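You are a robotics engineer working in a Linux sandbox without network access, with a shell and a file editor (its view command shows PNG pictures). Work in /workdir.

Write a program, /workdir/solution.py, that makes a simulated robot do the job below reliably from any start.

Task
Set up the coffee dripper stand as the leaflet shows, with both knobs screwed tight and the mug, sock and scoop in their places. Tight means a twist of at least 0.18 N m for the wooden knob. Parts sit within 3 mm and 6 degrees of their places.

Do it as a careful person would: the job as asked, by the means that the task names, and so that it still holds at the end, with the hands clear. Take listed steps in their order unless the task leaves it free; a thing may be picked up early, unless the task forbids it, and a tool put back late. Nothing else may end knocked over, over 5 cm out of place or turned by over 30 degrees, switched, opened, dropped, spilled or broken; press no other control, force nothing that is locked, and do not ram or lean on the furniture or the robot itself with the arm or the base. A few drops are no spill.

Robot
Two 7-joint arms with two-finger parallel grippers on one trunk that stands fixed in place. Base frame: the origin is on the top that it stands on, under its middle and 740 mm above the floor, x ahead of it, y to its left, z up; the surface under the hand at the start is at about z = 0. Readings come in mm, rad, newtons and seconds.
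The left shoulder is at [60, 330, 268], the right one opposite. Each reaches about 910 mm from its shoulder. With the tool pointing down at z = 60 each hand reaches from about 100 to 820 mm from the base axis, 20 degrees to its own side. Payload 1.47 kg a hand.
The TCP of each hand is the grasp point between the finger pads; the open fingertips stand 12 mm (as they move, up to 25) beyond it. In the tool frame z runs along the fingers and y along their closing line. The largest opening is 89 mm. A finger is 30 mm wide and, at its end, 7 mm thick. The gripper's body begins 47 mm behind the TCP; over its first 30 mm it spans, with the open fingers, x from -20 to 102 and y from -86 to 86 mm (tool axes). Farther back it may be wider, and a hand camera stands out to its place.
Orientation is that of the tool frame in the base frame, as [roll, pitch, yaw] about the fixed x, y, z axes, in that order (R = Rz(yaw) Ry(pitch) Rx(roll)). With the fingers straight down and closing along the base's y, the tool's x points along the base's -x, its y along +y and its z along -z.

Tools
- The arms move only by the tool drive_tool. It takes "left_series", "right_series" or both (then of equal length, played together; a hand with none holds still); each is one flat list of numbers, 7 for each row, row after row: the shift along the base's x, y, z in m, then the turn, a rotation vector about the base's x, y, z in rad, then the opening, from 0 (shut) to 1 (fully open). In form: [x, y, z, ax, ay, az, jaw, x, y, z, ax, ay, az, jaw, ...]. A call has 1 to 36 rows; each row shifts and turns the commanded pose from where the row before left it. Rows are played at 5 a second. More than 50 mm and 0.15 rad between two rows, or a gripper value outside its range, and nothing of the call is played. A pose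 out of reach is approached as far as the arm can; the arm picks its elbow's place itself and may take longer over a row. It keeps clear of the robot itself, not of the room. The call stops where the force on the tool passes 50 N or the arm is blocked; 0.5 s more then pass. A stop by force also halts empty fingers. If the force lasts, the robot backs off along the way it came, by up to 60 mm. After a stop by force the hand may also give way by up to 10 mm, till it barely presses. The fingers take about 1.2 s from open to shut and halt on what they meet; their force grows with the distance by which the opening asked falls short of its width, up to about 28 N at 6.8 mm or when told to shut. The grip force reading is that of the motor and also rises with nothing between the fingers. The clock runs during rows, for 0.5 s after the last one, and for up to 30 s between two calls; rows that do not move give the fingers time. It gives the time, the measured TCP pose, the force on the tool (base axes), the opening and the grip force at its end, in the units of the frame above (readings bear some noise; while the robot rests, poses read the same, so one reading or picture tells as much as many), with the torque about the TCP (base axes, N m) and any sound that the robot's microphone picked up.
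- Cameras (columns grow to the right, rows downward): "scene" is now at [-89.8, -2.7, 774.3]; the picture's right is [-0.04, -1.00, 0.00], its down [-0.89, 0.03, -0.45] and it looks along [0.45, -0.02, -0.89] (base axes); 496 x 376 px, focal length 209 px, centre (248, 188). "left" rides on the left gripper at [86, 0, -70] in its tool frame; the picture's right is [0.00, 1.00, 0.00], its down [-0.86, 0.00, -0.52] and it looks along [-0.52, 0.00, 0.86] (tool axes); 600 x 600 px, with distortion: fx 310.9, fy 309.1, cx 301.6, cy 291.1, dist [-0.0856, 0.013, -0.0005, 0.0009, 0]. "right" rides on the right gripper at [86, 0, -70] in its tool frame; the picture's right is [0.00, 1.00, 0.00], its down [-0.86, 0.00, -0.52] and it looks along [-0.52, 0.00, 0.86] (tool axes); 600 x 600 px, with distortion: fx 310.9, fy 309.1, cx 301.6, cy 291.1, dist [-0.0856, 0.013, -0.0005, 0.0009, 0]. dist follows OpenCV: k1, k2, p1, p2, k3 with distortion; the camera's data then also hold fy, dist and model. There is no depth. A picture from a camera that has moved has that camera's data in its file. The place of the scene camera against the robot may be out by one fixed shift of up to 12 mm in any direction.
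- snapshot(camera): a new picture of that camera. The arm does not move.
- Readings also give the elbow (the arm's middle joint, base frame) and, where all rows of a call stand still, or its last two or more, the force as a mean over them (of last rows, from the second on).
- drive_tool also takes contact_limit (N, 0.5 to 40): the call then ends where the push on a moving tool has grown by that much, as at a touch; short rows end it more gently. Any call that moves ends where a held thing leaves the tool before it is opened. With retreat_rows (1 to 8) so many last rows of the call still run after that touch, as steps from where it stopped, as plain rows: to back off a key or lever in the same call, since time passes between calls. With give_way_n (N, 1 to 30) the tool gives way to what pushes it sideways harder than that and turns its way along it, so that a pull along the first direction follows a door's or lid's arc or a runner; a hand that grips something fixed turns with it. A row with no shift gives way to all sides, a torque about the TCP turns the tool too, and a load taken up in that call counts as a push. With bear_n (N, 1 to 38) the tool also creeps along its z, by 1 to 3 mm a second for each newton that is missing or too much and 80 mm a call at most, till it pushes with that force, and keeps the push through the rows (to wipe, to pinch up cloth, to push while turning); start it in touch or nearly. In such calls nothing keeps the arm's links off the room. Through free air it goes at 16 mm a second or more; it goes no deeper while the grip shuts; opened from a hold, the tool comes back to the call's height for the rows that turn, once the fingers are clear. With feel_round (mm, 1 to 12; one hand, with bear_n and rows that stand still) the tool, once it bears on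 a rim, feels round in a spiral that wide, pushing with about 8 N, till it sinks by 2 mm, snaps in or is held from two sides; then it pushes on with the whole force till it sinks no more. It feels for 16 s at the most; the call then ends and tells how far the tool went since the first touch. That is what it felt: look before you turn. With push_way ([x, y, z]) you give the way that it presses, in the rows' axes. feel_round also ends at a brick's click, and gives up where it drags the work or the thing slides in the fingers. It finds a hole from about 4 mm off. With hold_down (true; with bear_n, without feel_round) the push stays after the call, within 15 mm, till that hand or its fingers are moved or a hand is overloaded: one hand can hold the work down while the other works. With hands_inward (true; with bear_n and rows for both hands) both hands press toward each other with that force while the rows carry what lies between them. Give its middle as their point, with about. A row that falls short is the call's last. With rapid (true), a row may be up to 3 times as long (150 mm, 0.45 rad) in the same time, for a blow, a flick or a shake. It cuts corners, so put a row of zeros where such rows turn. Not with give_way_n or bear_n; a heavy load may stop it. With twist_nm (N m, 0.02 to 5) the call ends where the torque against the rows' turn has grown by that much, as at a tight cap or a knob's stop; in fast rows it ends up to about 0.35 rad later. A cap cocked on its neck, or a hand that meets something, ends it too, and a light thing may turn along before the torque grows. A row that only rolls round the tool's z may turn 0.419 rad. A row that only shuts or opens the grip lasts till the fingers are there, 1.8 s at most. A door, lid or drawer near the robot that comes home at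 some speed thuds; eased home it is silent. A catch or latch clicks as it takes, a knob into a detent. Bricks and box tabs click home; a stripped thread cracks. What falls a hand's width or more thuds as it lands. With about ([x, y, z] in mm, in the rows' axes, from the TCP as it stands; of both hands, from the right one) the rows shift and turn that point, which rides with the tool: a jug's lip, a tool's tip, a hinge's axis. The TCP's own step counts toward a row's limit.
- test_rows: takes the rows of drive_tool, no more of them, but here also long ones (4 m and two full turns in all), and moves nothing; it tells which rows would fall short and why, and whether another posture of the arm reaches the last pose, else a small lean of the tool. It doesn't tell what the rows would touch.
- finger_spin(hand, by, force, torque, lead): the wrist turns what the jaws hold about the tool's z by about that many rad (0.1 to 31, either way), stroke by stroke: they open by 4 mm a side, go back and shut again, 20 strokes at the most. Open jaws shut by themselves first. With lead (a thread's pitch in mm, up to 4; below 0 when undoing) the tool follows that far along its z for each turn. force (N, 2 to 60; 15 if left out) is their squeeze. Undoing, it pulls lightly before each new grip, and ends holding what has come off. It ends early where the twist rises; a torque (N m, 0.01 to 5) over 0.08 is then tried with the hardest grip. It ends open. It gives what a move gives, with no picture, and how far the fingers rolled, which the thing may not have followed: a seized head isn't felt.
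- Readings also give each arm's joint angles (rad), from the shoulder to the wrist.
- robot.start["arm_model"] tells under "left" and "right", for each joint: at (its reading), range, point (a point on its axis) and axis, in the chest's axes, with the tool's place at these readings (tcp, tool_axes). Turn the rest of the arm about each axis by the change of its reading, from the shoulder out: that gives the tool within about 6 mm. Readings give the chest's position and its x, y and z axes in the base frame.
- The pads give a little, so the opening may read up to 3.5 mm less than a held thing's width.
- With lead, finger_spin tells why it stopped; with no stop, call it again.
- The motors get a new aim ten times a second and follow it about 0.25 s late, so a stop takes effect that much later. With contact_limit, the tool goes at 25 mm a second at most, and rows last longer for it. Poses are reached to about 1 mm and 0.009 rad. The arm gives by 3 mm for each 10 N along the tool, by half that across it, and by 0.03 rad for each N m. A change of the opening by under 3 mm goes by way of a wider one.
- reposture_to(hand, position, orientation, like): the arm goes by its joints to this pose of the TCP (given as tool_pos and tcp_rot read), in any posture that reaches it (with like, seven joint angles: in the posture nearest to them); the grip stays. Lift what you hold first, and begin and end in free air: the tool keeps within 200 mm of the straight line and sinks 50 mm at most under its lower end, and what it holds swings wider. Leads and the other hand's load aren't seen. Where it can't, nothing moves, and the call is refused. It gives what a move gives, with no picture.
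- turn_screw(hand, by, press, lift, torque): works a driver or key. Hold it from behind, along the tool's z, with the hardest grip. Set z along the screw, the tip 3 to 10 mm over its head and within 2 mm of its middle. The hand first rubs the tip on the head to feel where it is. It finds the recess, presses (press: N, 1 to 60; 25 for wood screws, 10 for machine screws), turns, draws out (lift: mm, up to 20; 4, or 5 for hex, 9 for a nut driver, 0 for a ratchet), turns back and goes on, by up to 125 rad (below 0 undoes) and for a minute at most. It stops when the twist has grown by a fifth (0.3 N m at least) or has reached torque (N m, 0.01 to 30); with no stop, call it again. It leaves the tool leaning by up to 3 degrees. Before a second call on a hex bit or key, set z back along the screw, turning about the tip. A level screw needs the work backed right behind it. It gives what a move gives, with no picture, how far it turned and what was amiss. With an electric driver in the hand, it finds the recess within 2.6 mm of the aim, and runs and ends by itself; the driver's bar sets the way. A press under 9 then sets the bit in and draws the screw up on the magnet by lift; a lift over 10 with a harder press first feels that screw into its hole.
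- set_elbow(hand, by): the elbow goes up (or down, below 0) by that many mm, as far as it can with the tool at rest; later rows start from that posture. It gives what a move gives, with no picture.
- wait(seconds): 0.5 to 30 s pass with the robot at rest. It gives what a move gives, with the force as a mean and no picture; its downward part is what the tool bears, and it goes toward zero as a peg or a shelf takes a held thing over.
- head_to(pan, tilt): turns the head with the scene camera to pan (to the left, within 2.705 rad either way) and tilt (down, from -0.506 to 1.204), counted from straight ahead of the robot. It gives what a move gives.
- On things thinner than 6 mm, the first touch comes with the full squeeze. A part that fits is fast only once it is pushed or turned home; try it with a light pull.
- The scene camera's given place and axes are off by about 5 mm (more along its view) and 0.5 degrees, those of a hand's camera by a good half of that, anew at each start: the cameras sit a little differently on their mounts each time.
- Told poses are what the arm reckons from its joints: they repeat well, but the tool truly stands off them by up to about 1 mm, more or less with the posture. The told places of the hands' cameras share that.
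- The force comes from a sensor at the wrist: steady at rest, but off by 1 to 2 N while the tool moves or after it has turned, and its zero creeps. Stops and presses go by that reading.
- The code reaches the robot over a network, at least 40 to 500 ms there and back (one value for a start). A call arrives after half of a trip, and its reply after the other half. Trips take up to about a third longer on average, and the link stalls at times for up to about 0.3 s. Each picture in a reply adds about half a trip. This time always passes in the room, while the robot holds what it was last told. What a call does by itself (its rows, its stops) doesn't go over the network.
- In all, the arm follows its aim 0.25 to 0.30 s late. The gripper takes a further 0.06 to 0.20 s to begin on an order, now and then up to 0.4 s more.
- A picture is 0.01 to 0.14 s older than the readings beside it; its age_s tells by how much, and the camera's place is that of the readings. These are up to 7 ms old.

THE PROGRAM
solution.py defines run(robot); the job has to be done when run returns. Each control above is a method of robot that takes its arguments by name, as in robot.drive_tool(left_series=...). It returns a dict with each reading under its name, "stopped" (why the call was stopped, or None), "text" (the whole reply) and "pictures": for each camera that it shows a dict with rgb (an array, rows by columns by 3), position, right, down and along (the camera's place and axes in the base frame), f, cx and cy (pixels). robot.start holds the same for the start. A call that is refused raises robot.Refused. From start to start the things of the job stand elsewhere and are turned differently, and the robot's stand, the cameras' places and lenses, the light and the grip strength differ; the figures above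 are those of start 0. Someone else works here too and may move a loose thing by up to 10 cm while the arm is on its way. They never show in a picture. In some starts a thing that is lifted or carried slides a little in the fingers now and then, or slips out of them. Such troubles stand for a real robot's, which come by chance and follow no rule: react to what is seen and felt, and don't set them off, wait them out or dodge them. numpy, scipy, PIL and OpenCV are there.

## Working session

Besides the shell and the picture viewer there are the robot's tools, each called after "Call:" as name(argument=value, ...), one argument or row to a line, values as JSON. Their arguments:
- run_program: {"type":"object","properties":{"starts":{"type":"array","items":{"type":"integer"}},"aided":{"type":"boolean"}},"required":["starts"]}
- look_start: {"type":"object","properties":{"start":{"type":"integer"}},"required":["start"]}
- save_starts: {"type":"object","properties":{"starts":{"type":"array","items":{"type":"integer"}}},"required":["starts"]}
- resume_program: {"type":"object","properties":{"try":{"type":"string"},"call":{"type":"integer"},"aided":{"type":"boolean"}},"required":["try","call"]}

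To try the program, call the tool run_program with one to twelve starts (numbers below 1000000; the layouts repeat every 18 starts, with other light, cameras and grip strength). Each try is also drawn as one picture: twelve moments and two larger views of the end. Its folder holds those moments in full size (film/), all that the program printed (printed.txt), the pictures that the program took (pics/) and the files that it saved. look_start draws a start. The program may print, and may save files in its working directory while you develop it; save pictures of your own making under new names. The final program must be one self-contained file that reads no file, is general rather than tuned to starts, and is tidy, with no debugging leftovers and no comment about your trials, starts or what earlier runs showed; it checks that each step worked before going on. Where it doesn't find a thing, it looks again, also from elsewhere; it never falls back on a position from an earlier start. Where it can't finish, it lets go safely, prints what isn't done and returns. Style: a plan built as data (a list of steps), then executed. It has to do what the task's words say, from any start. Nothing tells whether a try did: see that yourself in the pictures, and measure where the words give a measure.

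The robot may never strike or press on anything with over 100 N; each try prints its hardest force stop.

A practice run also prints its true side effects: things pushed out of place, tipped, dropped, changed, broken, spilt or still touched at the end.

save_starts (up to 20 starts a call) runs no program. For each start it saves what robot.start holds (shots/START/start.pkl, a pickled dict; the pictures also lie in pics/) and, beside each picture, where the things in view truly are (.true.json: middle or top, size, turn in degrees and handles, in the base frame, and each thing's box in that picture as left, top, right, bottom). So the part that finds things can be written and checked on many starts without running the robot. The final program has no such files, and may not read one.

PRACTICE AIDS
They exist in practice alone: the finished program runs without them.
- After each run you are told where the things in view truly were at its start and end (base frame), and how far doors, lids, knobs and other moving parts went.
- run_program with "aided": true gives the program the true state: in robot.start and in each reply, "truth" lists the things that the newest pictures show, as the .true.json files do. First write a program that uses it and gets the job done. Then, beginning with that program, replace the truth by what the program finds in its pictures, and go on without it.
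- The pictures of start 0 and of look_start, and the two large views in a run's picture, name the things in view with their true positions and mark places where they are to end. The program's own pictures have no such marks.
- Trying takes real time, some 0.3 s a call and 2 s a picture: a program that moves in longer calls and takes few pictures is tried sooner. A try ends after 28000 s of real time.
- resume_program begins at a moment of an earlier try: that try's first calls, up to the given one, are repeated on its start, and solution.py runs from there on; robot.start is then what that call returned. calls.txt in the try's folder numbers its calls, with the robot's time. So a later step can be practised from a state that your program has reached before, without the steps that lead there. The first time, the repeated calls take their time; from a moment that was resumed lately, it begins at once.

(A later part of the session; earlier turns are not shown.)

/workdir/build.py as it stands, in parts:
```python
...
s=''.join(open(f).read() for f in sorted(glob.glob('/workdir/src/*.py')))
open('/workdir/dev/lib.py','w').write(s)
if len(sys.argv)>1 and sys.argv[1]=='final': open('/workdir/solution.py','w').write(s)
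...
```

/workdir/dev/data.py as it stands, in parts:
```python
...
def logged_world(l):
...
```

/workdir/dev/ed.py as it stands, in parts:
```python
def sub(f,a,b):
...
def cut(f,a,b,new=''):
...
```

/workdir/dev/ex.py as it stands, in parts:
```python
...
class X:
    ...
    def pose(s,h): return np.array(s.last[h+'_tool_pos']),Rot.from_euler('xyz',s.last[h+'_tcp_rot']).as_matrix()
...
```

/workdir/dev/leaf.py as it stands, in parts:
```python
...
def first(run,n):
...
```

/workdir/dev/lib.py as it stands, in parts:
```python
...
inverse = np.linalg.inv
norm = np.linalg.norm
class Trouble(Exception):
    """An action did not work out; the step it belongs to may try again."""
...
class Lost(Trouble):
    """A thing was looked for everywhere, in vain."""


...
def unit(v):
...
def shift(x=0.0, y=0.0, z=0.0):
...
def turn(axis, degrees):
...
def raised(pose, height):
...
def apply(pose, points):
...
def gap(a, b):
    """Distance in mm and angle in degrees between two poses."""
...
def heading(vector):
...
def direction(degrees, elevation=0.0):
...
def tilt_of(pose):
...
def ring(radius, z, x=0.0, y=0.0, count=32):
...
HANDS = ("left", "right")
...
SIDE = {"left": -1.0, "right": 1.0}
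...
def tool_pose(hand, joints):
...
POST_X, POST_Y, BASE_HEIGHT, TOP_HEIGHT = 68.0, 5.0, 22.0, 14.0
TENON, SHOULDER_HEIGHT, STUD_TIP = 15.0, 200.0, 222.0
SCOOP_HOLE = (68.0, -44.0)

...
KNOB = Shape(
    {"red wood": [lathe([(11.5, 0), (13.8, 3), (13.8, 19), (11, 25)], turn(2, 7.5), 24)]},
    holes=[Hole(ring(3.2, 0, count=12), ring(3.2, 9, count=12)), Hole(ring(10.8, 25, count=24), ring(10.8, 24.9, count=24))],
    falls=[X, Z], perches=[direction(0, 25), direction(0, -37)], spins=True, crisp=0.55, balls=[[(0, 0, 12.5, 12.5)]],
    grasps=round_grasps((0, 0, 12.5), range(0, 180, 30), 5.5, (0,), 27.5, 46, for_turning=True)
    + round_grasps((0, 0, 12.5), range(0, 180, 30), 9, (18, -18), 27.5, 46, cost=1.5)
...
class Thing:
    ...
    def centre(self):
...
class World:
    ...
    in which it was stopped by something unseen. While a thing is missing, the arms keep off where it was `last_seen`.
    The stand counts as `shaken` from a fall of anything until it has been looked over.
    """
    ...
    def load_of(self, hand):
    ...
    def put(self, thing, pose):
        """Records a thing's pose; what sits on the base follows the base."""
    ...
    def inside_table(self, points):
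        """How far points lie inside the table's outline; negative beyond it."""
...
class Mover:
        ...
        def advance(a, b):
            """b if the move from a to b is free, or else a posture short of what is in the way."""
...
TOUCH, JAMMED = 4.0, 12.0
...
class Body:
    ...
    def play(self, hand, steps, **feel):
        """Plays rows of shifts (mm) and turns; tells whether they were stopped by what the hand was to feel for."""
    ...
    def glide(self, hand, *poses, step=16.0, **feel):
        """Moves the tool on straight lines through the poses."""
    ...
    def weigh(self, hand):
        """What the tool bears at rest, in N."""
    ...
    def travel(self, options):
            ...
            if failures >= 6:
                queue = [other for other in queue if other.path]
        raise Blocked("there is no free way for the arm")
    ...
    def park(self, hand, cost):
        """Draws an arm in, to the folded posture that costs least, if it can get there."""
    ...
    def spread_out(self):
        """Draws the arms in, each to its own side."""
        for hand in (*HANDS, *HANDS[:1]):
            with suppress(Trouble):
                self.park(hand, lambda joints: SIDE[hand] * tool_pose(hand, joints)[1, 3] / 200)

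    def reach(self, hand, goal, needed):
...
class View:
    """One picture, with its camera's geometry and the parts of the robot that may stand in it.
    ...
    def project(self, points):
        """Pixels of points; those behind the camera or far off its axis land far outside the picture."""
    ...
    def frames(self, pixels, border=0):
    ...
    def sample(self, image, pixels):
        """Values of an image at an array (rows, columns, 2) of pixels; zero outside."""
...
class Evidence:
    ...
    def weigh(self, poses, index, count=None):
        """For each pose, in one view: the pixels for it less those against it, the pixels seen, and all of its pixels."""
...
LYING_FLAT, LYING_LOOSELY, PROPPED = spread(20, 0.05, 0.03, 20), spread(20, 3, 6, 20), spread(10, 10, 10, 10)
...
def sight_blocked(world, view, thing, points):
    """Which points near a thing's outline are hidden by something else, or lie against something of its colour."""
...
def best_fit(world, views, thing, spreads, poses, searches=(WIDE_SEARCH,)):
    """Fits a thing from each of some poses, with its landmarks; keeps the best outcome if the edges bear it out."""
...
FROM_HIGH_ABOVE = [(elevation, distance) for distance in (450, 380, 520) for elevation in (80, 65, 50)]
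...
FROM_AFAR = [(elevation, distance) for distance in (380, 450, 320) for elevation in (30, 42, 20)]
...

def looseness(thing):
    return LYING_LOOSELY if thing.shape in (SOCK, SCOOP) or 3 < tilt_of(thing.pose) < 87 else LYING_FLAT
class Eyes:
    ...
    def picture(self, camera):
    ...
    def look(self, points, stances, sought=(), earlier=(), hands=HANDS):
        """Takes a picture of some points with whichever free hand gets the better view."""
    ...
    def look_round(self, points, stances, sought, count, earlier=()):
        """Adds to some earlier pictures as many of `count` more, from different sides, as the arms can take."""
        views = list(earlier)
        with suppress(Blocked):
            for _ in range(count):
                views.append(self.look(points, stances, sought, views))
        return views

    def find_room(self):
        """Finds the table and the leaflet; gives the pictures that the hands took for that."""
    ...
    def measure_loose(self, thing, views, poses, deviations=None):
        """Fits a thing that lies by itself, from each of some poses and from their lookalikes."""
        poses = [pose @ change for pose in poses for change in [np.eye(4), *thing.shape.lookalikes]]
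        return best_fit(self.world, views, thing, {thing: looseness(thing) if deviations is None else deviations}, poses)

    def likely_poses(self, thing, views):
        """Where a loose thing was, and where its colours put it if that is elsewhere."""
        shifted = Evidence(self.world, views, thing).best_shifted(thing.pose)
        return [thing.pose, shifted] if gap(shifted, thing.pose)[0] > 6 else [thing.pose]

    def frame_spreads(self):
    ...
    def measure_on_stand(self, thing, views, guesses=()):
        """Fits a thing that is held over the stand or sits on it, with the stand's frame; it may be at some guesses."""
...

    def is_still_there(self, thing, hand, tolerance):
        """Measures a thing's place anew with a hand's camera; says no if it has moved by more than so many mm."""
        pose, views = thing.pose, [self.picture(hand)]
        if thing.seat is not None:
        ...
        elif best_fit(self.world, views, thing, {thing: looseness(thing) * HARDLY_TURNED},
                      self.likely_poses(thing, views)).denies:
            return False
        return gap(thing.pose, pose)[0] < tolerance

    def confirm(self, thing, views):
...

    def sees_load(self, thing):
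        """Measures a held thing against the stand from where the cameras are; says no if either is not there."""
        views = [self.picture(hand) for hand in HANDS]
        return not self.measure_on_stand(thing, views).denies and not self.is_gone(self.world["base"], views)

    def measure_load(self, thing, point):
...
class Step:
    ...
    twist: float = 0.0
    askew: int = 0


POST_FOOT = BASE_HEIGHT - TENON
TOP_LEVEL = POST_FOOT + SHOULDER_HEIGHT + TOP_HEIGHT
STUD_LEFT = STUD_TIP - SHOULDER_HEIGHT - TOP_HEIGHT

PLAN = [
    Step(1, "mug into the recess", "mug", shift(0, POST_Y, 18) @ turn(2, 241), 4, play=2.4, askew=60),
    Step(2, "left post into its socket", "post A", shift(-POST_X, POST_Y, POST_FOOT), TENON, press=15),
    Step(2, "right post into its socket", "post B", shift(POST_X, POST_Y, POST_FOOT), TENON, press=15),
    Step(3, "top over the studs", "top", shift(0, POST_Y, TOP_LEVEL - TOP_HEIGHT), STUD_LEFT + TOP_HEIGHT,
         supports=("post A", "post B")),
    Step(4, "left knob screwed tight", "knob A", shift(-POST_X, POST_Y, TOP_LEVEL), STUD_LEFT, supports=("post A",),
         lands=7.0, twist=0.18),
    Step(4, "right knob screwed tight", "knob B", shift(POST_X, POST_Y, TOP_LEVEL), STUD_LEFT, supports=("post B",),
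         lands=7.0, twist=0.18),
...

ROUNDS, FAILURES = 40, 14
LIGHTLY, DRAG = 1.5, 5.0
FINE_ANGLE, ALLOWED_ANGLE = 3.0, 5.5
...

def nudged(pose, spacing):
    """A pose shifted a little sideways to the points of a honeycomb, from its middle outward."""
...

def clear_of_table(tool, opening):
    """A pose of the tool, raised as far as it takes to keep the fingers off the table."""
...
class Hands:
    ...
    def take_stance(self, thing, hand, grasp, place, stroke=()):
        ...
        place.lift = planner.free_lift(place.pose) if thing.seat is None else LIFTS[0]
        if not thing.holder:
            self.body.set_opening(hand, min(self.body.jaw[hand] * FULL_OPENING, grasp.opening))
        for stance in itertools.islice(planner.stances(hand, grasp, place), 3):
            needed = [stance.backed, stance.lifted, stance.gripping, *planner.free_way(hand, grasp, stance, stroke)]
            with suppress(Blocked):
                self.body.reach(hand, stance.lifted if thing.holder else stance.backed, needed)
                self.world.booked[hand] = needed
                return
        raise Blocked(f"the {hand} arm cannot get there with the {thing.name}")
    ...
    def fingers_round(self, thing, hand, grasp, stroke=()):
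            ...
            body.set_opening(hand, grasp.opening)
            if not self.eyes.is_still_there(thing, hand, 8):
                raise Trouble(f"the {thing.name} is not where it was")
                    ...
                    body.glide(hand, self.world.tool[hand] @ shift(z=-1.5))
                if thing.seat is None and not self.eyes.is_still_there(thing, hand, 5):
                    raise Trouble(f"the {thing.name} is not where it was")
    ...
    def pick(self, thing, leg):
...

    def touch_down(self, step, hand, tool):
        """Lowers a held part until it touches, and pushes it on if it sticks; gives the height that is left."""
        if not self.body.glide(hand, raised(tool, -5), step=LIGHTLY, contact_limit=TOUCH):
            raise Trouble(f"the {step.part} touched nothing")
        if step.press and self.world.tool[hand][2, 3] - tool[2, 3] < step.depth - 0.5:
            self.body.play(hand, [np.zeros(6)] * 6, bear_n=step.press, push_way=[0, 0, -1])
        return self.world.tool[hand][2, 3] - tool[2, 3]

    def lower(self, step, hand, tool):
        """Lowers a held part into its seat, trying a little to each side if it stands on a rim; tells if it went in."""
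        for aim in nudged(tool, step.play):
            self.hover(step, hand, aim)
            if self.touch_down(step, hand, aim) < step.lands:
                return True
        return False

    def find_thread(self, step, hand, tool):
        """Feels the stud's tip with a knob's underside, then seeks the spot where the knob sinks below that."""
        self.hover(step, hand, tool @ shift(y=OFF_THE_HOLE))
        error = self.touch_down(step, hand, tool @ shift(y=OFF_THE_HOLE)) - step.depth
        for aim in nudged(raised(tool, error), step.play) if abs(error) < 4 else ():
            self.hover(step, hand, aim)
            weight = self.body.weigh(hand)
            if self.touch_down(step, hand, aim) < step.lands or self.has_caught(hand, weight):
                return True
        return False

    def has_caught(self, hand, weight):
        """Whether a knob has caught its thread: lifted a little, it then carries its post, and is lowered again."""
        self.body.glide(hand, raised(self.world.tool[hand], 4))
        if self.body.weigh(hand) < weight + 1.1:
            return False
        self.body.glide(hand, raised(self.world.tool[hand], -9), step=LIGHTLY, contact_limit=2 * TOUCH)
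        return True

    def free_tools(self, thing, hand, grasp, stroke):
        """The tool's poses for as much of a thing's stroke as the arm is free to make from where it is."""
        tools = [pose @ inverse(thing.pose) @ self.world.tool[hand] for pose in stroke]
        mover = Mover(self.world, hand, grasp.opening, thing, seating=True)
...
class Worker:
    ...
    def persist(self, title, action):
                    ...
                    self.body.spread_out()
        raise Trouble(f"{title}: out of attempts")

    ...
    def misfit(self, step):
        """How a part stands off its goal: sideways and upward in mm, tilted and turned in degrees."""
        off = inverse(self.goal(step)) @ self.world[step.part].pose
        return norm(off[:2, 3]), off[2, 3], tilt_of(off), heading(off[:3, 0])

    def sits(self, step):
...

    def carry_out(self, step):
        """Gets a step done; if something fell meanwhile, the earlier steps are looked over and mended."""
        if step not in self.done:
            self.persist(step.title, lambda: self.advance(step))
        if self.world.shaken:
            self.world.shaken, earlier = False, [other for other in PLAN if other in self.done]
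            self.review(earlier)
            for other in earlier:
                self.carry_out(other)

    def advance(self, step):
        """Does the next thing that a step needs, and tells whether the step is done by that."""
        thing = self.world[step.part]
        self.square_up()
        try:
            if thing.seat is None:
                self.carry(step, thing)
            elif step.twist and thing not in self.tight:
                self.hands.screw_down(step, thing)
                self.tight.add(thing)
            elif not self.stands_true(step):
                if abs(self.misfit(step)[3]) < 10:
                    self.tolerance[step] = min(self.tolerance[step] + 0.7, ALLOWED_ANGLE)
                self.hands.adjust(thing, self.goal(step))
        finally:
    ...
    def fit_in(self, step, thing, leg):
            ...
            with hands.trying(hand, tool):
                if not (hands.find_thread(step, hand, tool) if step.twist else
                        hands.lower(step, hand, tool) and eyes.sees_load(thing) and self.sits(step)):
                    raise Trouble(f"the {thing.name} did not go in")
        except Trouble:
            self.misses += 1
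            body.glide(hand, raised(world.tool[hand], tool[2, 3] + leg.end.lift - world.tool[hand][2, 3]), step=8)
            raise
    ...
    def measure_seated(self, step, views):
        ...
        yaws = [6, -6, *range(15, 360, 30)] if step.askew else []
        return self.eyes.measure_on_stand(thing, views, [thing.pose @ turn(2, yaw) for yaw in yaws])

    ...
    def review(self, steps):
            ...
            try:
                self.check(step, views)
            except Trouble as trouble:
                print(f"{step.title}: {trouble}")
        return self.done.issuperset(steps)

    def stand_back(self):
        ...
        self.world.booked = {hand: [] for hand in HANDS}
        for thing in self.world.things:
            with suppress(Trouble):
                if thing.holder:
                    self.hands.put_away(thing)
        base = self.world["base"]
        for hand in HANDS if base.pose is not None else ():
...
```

```bash
cd /workdir; export OMP_NUM_THREADS=1 OPENBLAS_NUM_THREADS=1; cat > /tmp/e.py <<'E'
import sys; sys.path.insert(0,'/workdir/dev')
from ed import *
sub('10_geometry.py','"""A thing was looked for everywhere, in vain."""','"""There is no point in going on: a thing cannot be found, or a step has failed too often."""')
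sub('50_body.py','''                queue = [other for other in queue if other.path]''','''                queue = [other for other in queue if other.path or not other.winding]''')
sub('50_body.py','''        """Draws the arms in, each to its own side."""
        for hand in (*HANDS, *HANDS[:1]):
            with suppress(Trouble):
                self.park(hand, lambda joints: SIDE[hand] * tool_pose(hand, joints)[1, 3] / 200)
''','''        """Draws the arms in, each to its own side, but with its load, if it has one, over the table."""
        def cost(joints):
            position = tool_pose(hand, joints)[:3, 3]
            risky = self.world.load_of(hand) and self.world.inside_table(position) < 100
            return np.inf if risky else SIDE[hand] * position[1] / 200

        for hand in (*HANDS, *HANDS[:1]):
            with suppress(Trouble):
                self.park(hand, cost)
''')
sub('66_eyes.py','''        """Adds to some earlier pictures as many of `count` more, from different sides, as the arms can take."""
        views = list(earlier)
        with suppress(Blocked):
            for _ in range(count):
                views.append(self.look(points, stances, sought, views))
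        return views
''','''        """Adds to some earlier pictures as many of `count` more, from different sides, as the arms can take."""
        views = list(earlier)
        for choice in (stances, FROM_AFAR, FROM_HIGH_ABOVE):
            with suppress(Blocked):
                for _ in range(count * (len(views) == len(earlier))):
                    views.append(self.look(points, choice, sought, views))
        return views
''')
sub('66_eyes.py','''    def is_still_there(self, thing, hand, tolerance):
        """Measures a thing's place anew with a hand's camera; says no if it has moved by more than so many mm."""
''','''    def is_still_there(self, thing, hand, close_up=False):
        """Measures a thing's place anew with a hand's camera, and says no if it has moved.

        A close-up shows only a part of it, which might pass for another, so it is not sought elsewhere in that.
        """
''')
sub('66_eyes.py','''                      self.likely_poses(thing, views)).denies:
            return False
        return gap(thing.pose, pose)[0] < tolerance
''','''                      [pose] if close_up else self.likely_poses(thing, views)).denies:
            return False
        return gap(thing.pose, pose)[0] < (5 if close_up else 8)
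''')
sub('80_work.py','is_still_there(thing, hand, 8)','is_still_there(thing, hand)')
sub('80_work.py','is_still_there(thing, hand, 5)','is_still_there(thing, hand, close_up=True)')
sub('66_eyes.py','''def looseness(thing):''','''def bore_votes(world, views, knob):
    """For each end of a knob that a view shows: 1 if it is dark in the middle or plain as it should be, else -1."""
    for view, (height, outward) in itertools.product(views, ((0, -1), (KNOB_HEIGHT, 1))):
        points = apply(knob.pose, np.r_[ring(1.2, height, count=4), ring(7.5, height, count=12)])
        pixels, sight = view.project(points), view.eye - points.mean(0)
        if outward * knob.pose[:3, 2] @ unit(sight) > 0.25 + norm(sight) / 1200 and view.frames(pixels).all() and not (
                sight_blocked(world, view, knob, points).any()):
            light = view.sample(view.rgb, pixels[None])[0].sum(1)
            yield outward * np.sign(light[:4].min() / np.median(light[4:]) - 0.8)


def looseness(thing):''')
sub('66_eyes.py','''        poses = [pose @ change for pose in poses for change in [np.eye(4), *thing.shape.lookalikes]]
        return best_fit(self.world, views, thing, {thing: looseness(thing) if deviations is None else deviations}, poses)
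''','''        poses = [pose @ change for pose in poses for change in [np.eye(4), *thing.shape.lookalikes]]
        spreads = {thing: looseness(thing) if deviations is None else deviations}
        support = best_fit(self.world, views, thing, spreads, poses)
        if thing.shape is KNOB and support.confirms and sum(bore_votes(self.world, views, thing)) < 0:
            self.world.put(thing, thing.pose @ shift(z=KNOB_HEIGHT) @ turn(0, 180))
            best_fit(self.world, views, thing, spreads, [thing.pose])
        return support
''')
sub('30_parts.py','''SCOOP_HOLE = (68.0, -44.0)''','''KNOB_HEIGHT, SCOOP_HOLE = 25.0, (68.0, -44.0)''')
sub('66_eyes.py','''    def sees_load(self, thing):
        """Measures a held thing against the stand from where the cameras are; says no if either is not there."""
        views = [self.picture(hand) for hand in HANDS]
        return not self.measure_on_stand(thing, views).denies and not self.is_gone(self.world["base"], views)
''','''    def sees_load(self, thing, guesses):
        """Measures a held thing against the stand from where the cameras are; says no if either is not there."""
        views = [self.picture(hand) for hand in HANDS]
        return not self.measure_on_stand(thing, views, guesses).denies and not self.is_gone(self.world["base"], views)
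''')
# the plan
sub('80_work.py','''    askew: int = 0

''','''    askew: int = 0

    @property
    def bridges(self):
        """Whether the part rests on two supports, so that either end of it may stay up on its stud."""
        return len(self.supports) == 2

    def teetering(self, pose):
        """The poses that the part may have if one end of it has stayed up."""
        return [pose @ shift(x) @ turn(1, np.sign(x) * angle) @ shift(-x)
                for x in (-POST_X, POST_X) for angle in (4, 8) if self.bridges]

''')
sub('80_work.py','POST_FOOT), TENON, press=15),\n    Step(2, "right','POST_FOOT), TENON, lands=6, press=15),\n    Step(2, "right')
sub('80_work.py','POST_FOOT), TENON, press=15),','POST_FOOT), TENON, lands=6, press=15),')
sub('80_work.py','''         supports=("post A", "post B")),''','''         supports=("post A", "post B"), lands=5),''')
sub('80_work.py','lands=7.0, twist=0.18),\n    Step(4','lands=7, twist=0.18),\n    Step(4')
sub('80_work.py','lands=7.0, twist=0.18),','lands=7, twist=0.18),')
sub('80_work.py','ROUNDS, FAILURES = 40, 14\nLIGHTLY, DRAG = 1.5, 5.0','ROUNDS, FAILURES = 45, 18\nLIGHTLY, FEATHER, DRAG = 1.5, 0.9, 5.0')
cut('80_work.py','def nudged(pose, spacing):','def clear_of_table','''def nudged(step, pose):
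    """A part's pose shifted a little sideways to the points of a honeycomb, and turned if need be; the nearest first."""
    points = [step.play * (a * direction(0) + b * direction(60)) for a in range(-2, 3) for b in range(-2, 3)]
    nudges = [(norm(point) + 1.5 * abs(yaw), shift(*point) @ pose @ turn(2, yaw)) for point in points
              for yaw in (0, 0.9, -0.9)[:1 + 2 * step.bridges] if norm(point) < min(2.1 * step.play, 3.3)]
    return [pose for _, pose in sorted(nudges, key=lambda nudge: nudge[0])[:25]]


''')
cut('80_work.py','    def touch_down(self','    def has_caught','''    def touch_down(self, step, hand, tool):
        """Lowers a held part until it touches, and pushes it on if it sticks; gives the height that is left.

        A bridge feels for its studs with less force than would turn it in the fingers.
        """
        body = self.body
        felt = step.bridges and body.glide(hand, raised(tool, step.depth - 9), step=LIGHTLY / 2, contact_limit=FEATHER)
        if not felt and not body.glide(hand, raised(tool, -6), step=LIGHTLY, contact_limit=TOUCH):
            raise Trouble(f"the {step.part} touched nothing")
        if step.press and self.world.tool[hand][2, 3] - tool[2, 3] < step.depth - 0.5:
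            body.play(hand, [np.zeros(6)] * 6, bear_n=step.press, push_way=[0, 0, -1])
        return self.world.tool[hand][2, 3] - tool[2, 3]

    def aims(self, step, hand, tool):
        """The poses of the tool in which a held part is tried over its seat."""
        in_tool = self.world.load_of(hand).in_tool
        return [pose @ inverse(in_tool) for pose in nudged(step, tool @ in_tool)]

    def lower(self, step, hand, tool):
        """Lowers a held part into its seat, trying a little to each side if it stands on a rim; tells if it went in."""
        for aim in self.aims(step, hand, tool):
            self.hover(step, hand, aim)
            if self.touch_down(step, hand, aim) < step.lands:
                return True
        return False

    def find_thread(self, step, hand, tool):
        """Feels the stud's tip with a knob's underside, then seeks the spot where the knob sinks below that."""
        self.hover(step, hand, tool @ shift(y=OFF_THE_HOLE))
        error = self.touch_down(step, hand, tool @ shift(y=OFF_THE_HOLE)) - step.depth
        for aim in self.aims(step, hand, raised(tool, error)) if abs(error) < 4 else ():
            self.hover(step, hand, aim)
            weight = self.body.weigh(hand)
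            if self.touch_down(step, hand, aim) < step.lands or self.has_caught(hand, weight):
                return True
        return False

''')
sub('80_work.py','''        raise Trouble(f"{title}: out of attempts")''','''        raise Lost(f"{title}: out of attempts")''')
sub('80_work.py','''        """How a part stands off its goal: sideways and upward in mm, tilted and turned in degrees."""
        off = inverse(self.goal(step)) @ self.world[step.part].pose
        return norm(off[:2, 3]), off[2, 3], tilt_of(off), heading(off[:3, 0])
''','''        """How a part stands off its goal: sideways and upward (at its higher end) in mm, tilted and turned in degrees."""
        off = inverse(self.goal(step)) @ self.world[step.part].pose
        return norm(off[:2, 3]), off[2, 3] + step.bridges * POST_X * abs(off[2, 0]), tilt_of(off), heading(off[:3, 0])
''')
cut('80_work.py','    def carry_out(self, step):','    def advance(self','''    def carry_out(self, step):
        def attempt():
            self.mend(step.stage)
            return step in self.done or self.advance(step)

        self.persist(step.title, attempt)

    def mend(self, stage):
        """Looks the stand over if it may have been shaken, and does again what has come undone before a stage."""
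        shaken, self.world.shaken = self.world.shaken, False
        if shaken and self.done:
            self.review([step for step in PLAN if step in self.done])
        for step in PLAN:
            if step.stage < stage and step not in self.done:
                self.empty_hands()
                self.carry_out(step)

    def empty_hands(self):
        for thing in self.world.things:
            with suppress(Trouble):
                if thing.holder:
                    self.hands.put_away(thing)

''')
sub('80_work.py','''        if not thing.holder:
            self.hands.pick(thing, leg)
        if leg.end.final:
''','''        if not thing.holder:
            on_the_stand = thing.centre[2] > TOP_LEVEL / 2
            self.hands.pick(thing, leg)
            if on_the_stand:
                self.world.shaken = True
                return
        if leg.end.final:
''')
sub('80_work.py','''                if not (hands.find_thread(step, hand, tool) if step.twist else
                        hands.lower(step, hand, tool) and eyes.sees_load(thing) and self.sits(step)):
                    raise Trouble(f"the {thing.name} did not go in")
        except Trouble:
            self.misses += 1
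''','''                if not (hands.find_thread(step, hand, tool) if step.twist else hands.lower(step, hand, tool)
                        and eyes.sees_load(thing, step.teetering(thing.pose)) and self.sits(step)):
                    raise Trouble(f"the {thing.name} did not go in")
        except Trouble:
            self.misses, world.shaken = self.misses + 1, world.shaken or bool(step.supports)
''')
sub('80_work.py','''        return self.eyes.measure_on_stand(thing, views, [thing.pose @ turn(2, yaw) for yaw in yaws])''','''        guesses = [thing.pose @ turn(2, yaw) for yaw in yaws] + step.teetering(thing.pose)
        return self.eyes.measure_on_stand(thing, views, guesses)''')
sub('80_work.py','''                self.check(step, views)
            except Trouble as trouble:''','''                self.check(step, views)
            except Lost:
                raise
            except Trouble as trouble:''')
sub('80_work.py','''        for thing in self.world.things:
            with suppress(Trouble):
                if thing.holder:
                    self.hands.put_away(thing)
        base = self.world["base"]''','''        self.empty_hands()
        base = self.world["base"]''')
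sub('40_world.py','''    The stand counts as `shaken` from a fall of anything until it has been looked over.''','''    The stand counts as `shaken`, until it has been looked over, once anything has fallen or been pulled off it.''')
E
python3 /tmp/e.py && python3 build.py lib && cat > /tmp/k.py <<'E'
import sys; sys.path.insert(0,'/workdir/dev')
from final_views import *
import lib
# bore darkness against the truth
rows=[]
for run in sorted(glob.glob('/workdir/runs/03[03]*/log.pkl')+glob.glob('/workdir/runs/026*/log.pkl'))[int(sys.argv[1])::2]:
    L=pickle.load(open(run,'rb'))
    for l in L:
        if l['cam']=='scene' or not l['truth'] or not any(n in l['stack'] for n in ('inspect','find_again','confirm')): continue
        w=logged_world(l); v=None
        for k in (w['knob A'],w['knob B']):
            if k.pose is None or k.holder or k.seat is not None: continue
            t=next((t for t in l['truth'] if t['name']=='wooden knob' and norm(k.centre-t['centre'])<6),None)
            if t is None or not (t['tilt']<5 or t['tilt']>175) or norm(np.array(l['pic']['position'])-k.centre)>520: continue
            if v is None:
                l['pic']['rgb']=cv2.imdecode(l['pic']['rgb'],cv2.IMREAD_COLOR); v=View(l['cam'],l['pic'],w,l['mounts'][l['cam']].copy())
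            k.pose=shift(*k.centre)@turn(0,180*(t['tilt']>90))@shift(z=-12.5)
            s=best_fit(w,[v],k,{k:LYING_FLAT},[k.pose])
            if not s.confirms: continue
            h=0 if t['tilt']>90 else 25
            pts=apply(k.pose, np.r_[ring(1.2, h, count=4), ring(7.5, h, count=12)]); light=v.sample(v.rgb,v.project(pts)[None])[0].sum(1)
            rows.append((t['tilt']>90, sum(bore_votes(w,[v],k)), light[:4].min()/np.median(light[4:]), norm(v.eye-k.centre), s.share))
R=np.array(rows)
for f in (0,1):
    r=R[(R[:,0]==f)&(R[:,1]!=0)]
    print('flipped',f,len(r),'wrong',(r[:,1]<0).sum(),'ratio pct',np.percentile(r[:,2],[0,2,10,50,90,100]).round(2) if len(r) else '', 'share', np.percentile(r[:,4],[0,10,50]).round(2) if len(r) else '', r[r[:,1]<0])
E
(timeout 200 python3 /tmp/k.py 0 > /tmp/v0.txt 2>&1 &  timeout 200 python3 /tmp/k.py 1 > /tmp/v1.txt 2>&1; wait); cat /tmp/v0.txt /tmp/v1.txt
```

```text
/tmp/k.py:22: RuntimeWarning: invalid value encountered in scalar divide
  rows.append((t['tilt']>90, sum(bore_votes(w,[v],k)), light[:4].min()/np.median(light[4:]), norm(v.eye-k.centre), s.share))
flipped 0 156 wrong 1 ratio pct [0.79 0.82 0.88 0.93 0.98 1.02] share [0.56 0.68 0.74] [[  0.    -1.     0.79 241.03   0.65]]
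flipped 1 7 wrong 0 ratio pct [0.03 0.03 0.03 0.05 0.06 0.06] share [0.84 0.86 0.88] []
/tmp/k.py:22: RuntimeWarning: invalid value encountered in scalar divide
  rows.append((t['tilt']>90, sum(bore_votes(w,[v],k)), light[:4].min()/np.median(light[4:]), norm(v.eye-k.centre), s.share))
flipped 0 147 wrong 4 ratio pct [0.74 0.79 0.85 0.91 0.97 1.08] share [0.56 0.65 0.74] [[  0.    -1.     0.77 239.49   0.8 ]
 [  0.    -1.     0.74 268.85   0.93]
 [  0.    -1.     0.78 320.83   0.91]
 [  0.    -1.     0.79 288.44   0.74]]
flipped 1 44 wrong 0 ratio pct [0.02 0.03 0.04 0.07 0.37 0.49] share [0.85 0.87 0.95] []
```

```bash
cd /workdir; grep -n "bore_votes" -r src | head; sed -n '/def bore_votes/,/^    def [a-z_]*(/p' src/66_eyes.py
```

```text
src/66_eyes.py:76:def bore_votes(world, views, knob):
src/66_eyes.py:168:        if thing.shape is KNOB and support.confirms and sum(bore_votes(self.world, views, thing)) < 0:
def bore_votes(world, views, knob):
    """For each end of a knob that a view shows: 1 if it is dark in the middle or plain as it should be, else -1."""
    for view, (height, outward) in itertools.product(views, ((0, -1), (KNOB_HEIGHT, 1))):
        points = apply(knob.pose, np.r_[ring(1.2, height, count=4), ring(7.5, height, count=12)])
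        pixels, sight = view.project(points), view.eye - points.mean(0)
        if outward * knob.pose[:3, 2] @ unit(sight) > 0.25 + norm(sight) / 1200 and view.frames(pixels).all() and not (
                sight_blocked(world, view, knob, points).any()):
            light = view.sample(view.rgb, pixels[None])[0].sum(1)
            yield outward * np.sign(light[:4].min() / np.median(light[4:]) - 0.8)


def looseness(thing):
    return LYING_LOOSELY if thing.shape in (SOCK, SCOOP) or 3 < tilt_of(thing.pose) < 87 else LYING_FLAT


class Eyes:
    """Takes pictures and keeps the world's record of the things up to date."""

    def __init__(self, body):
```

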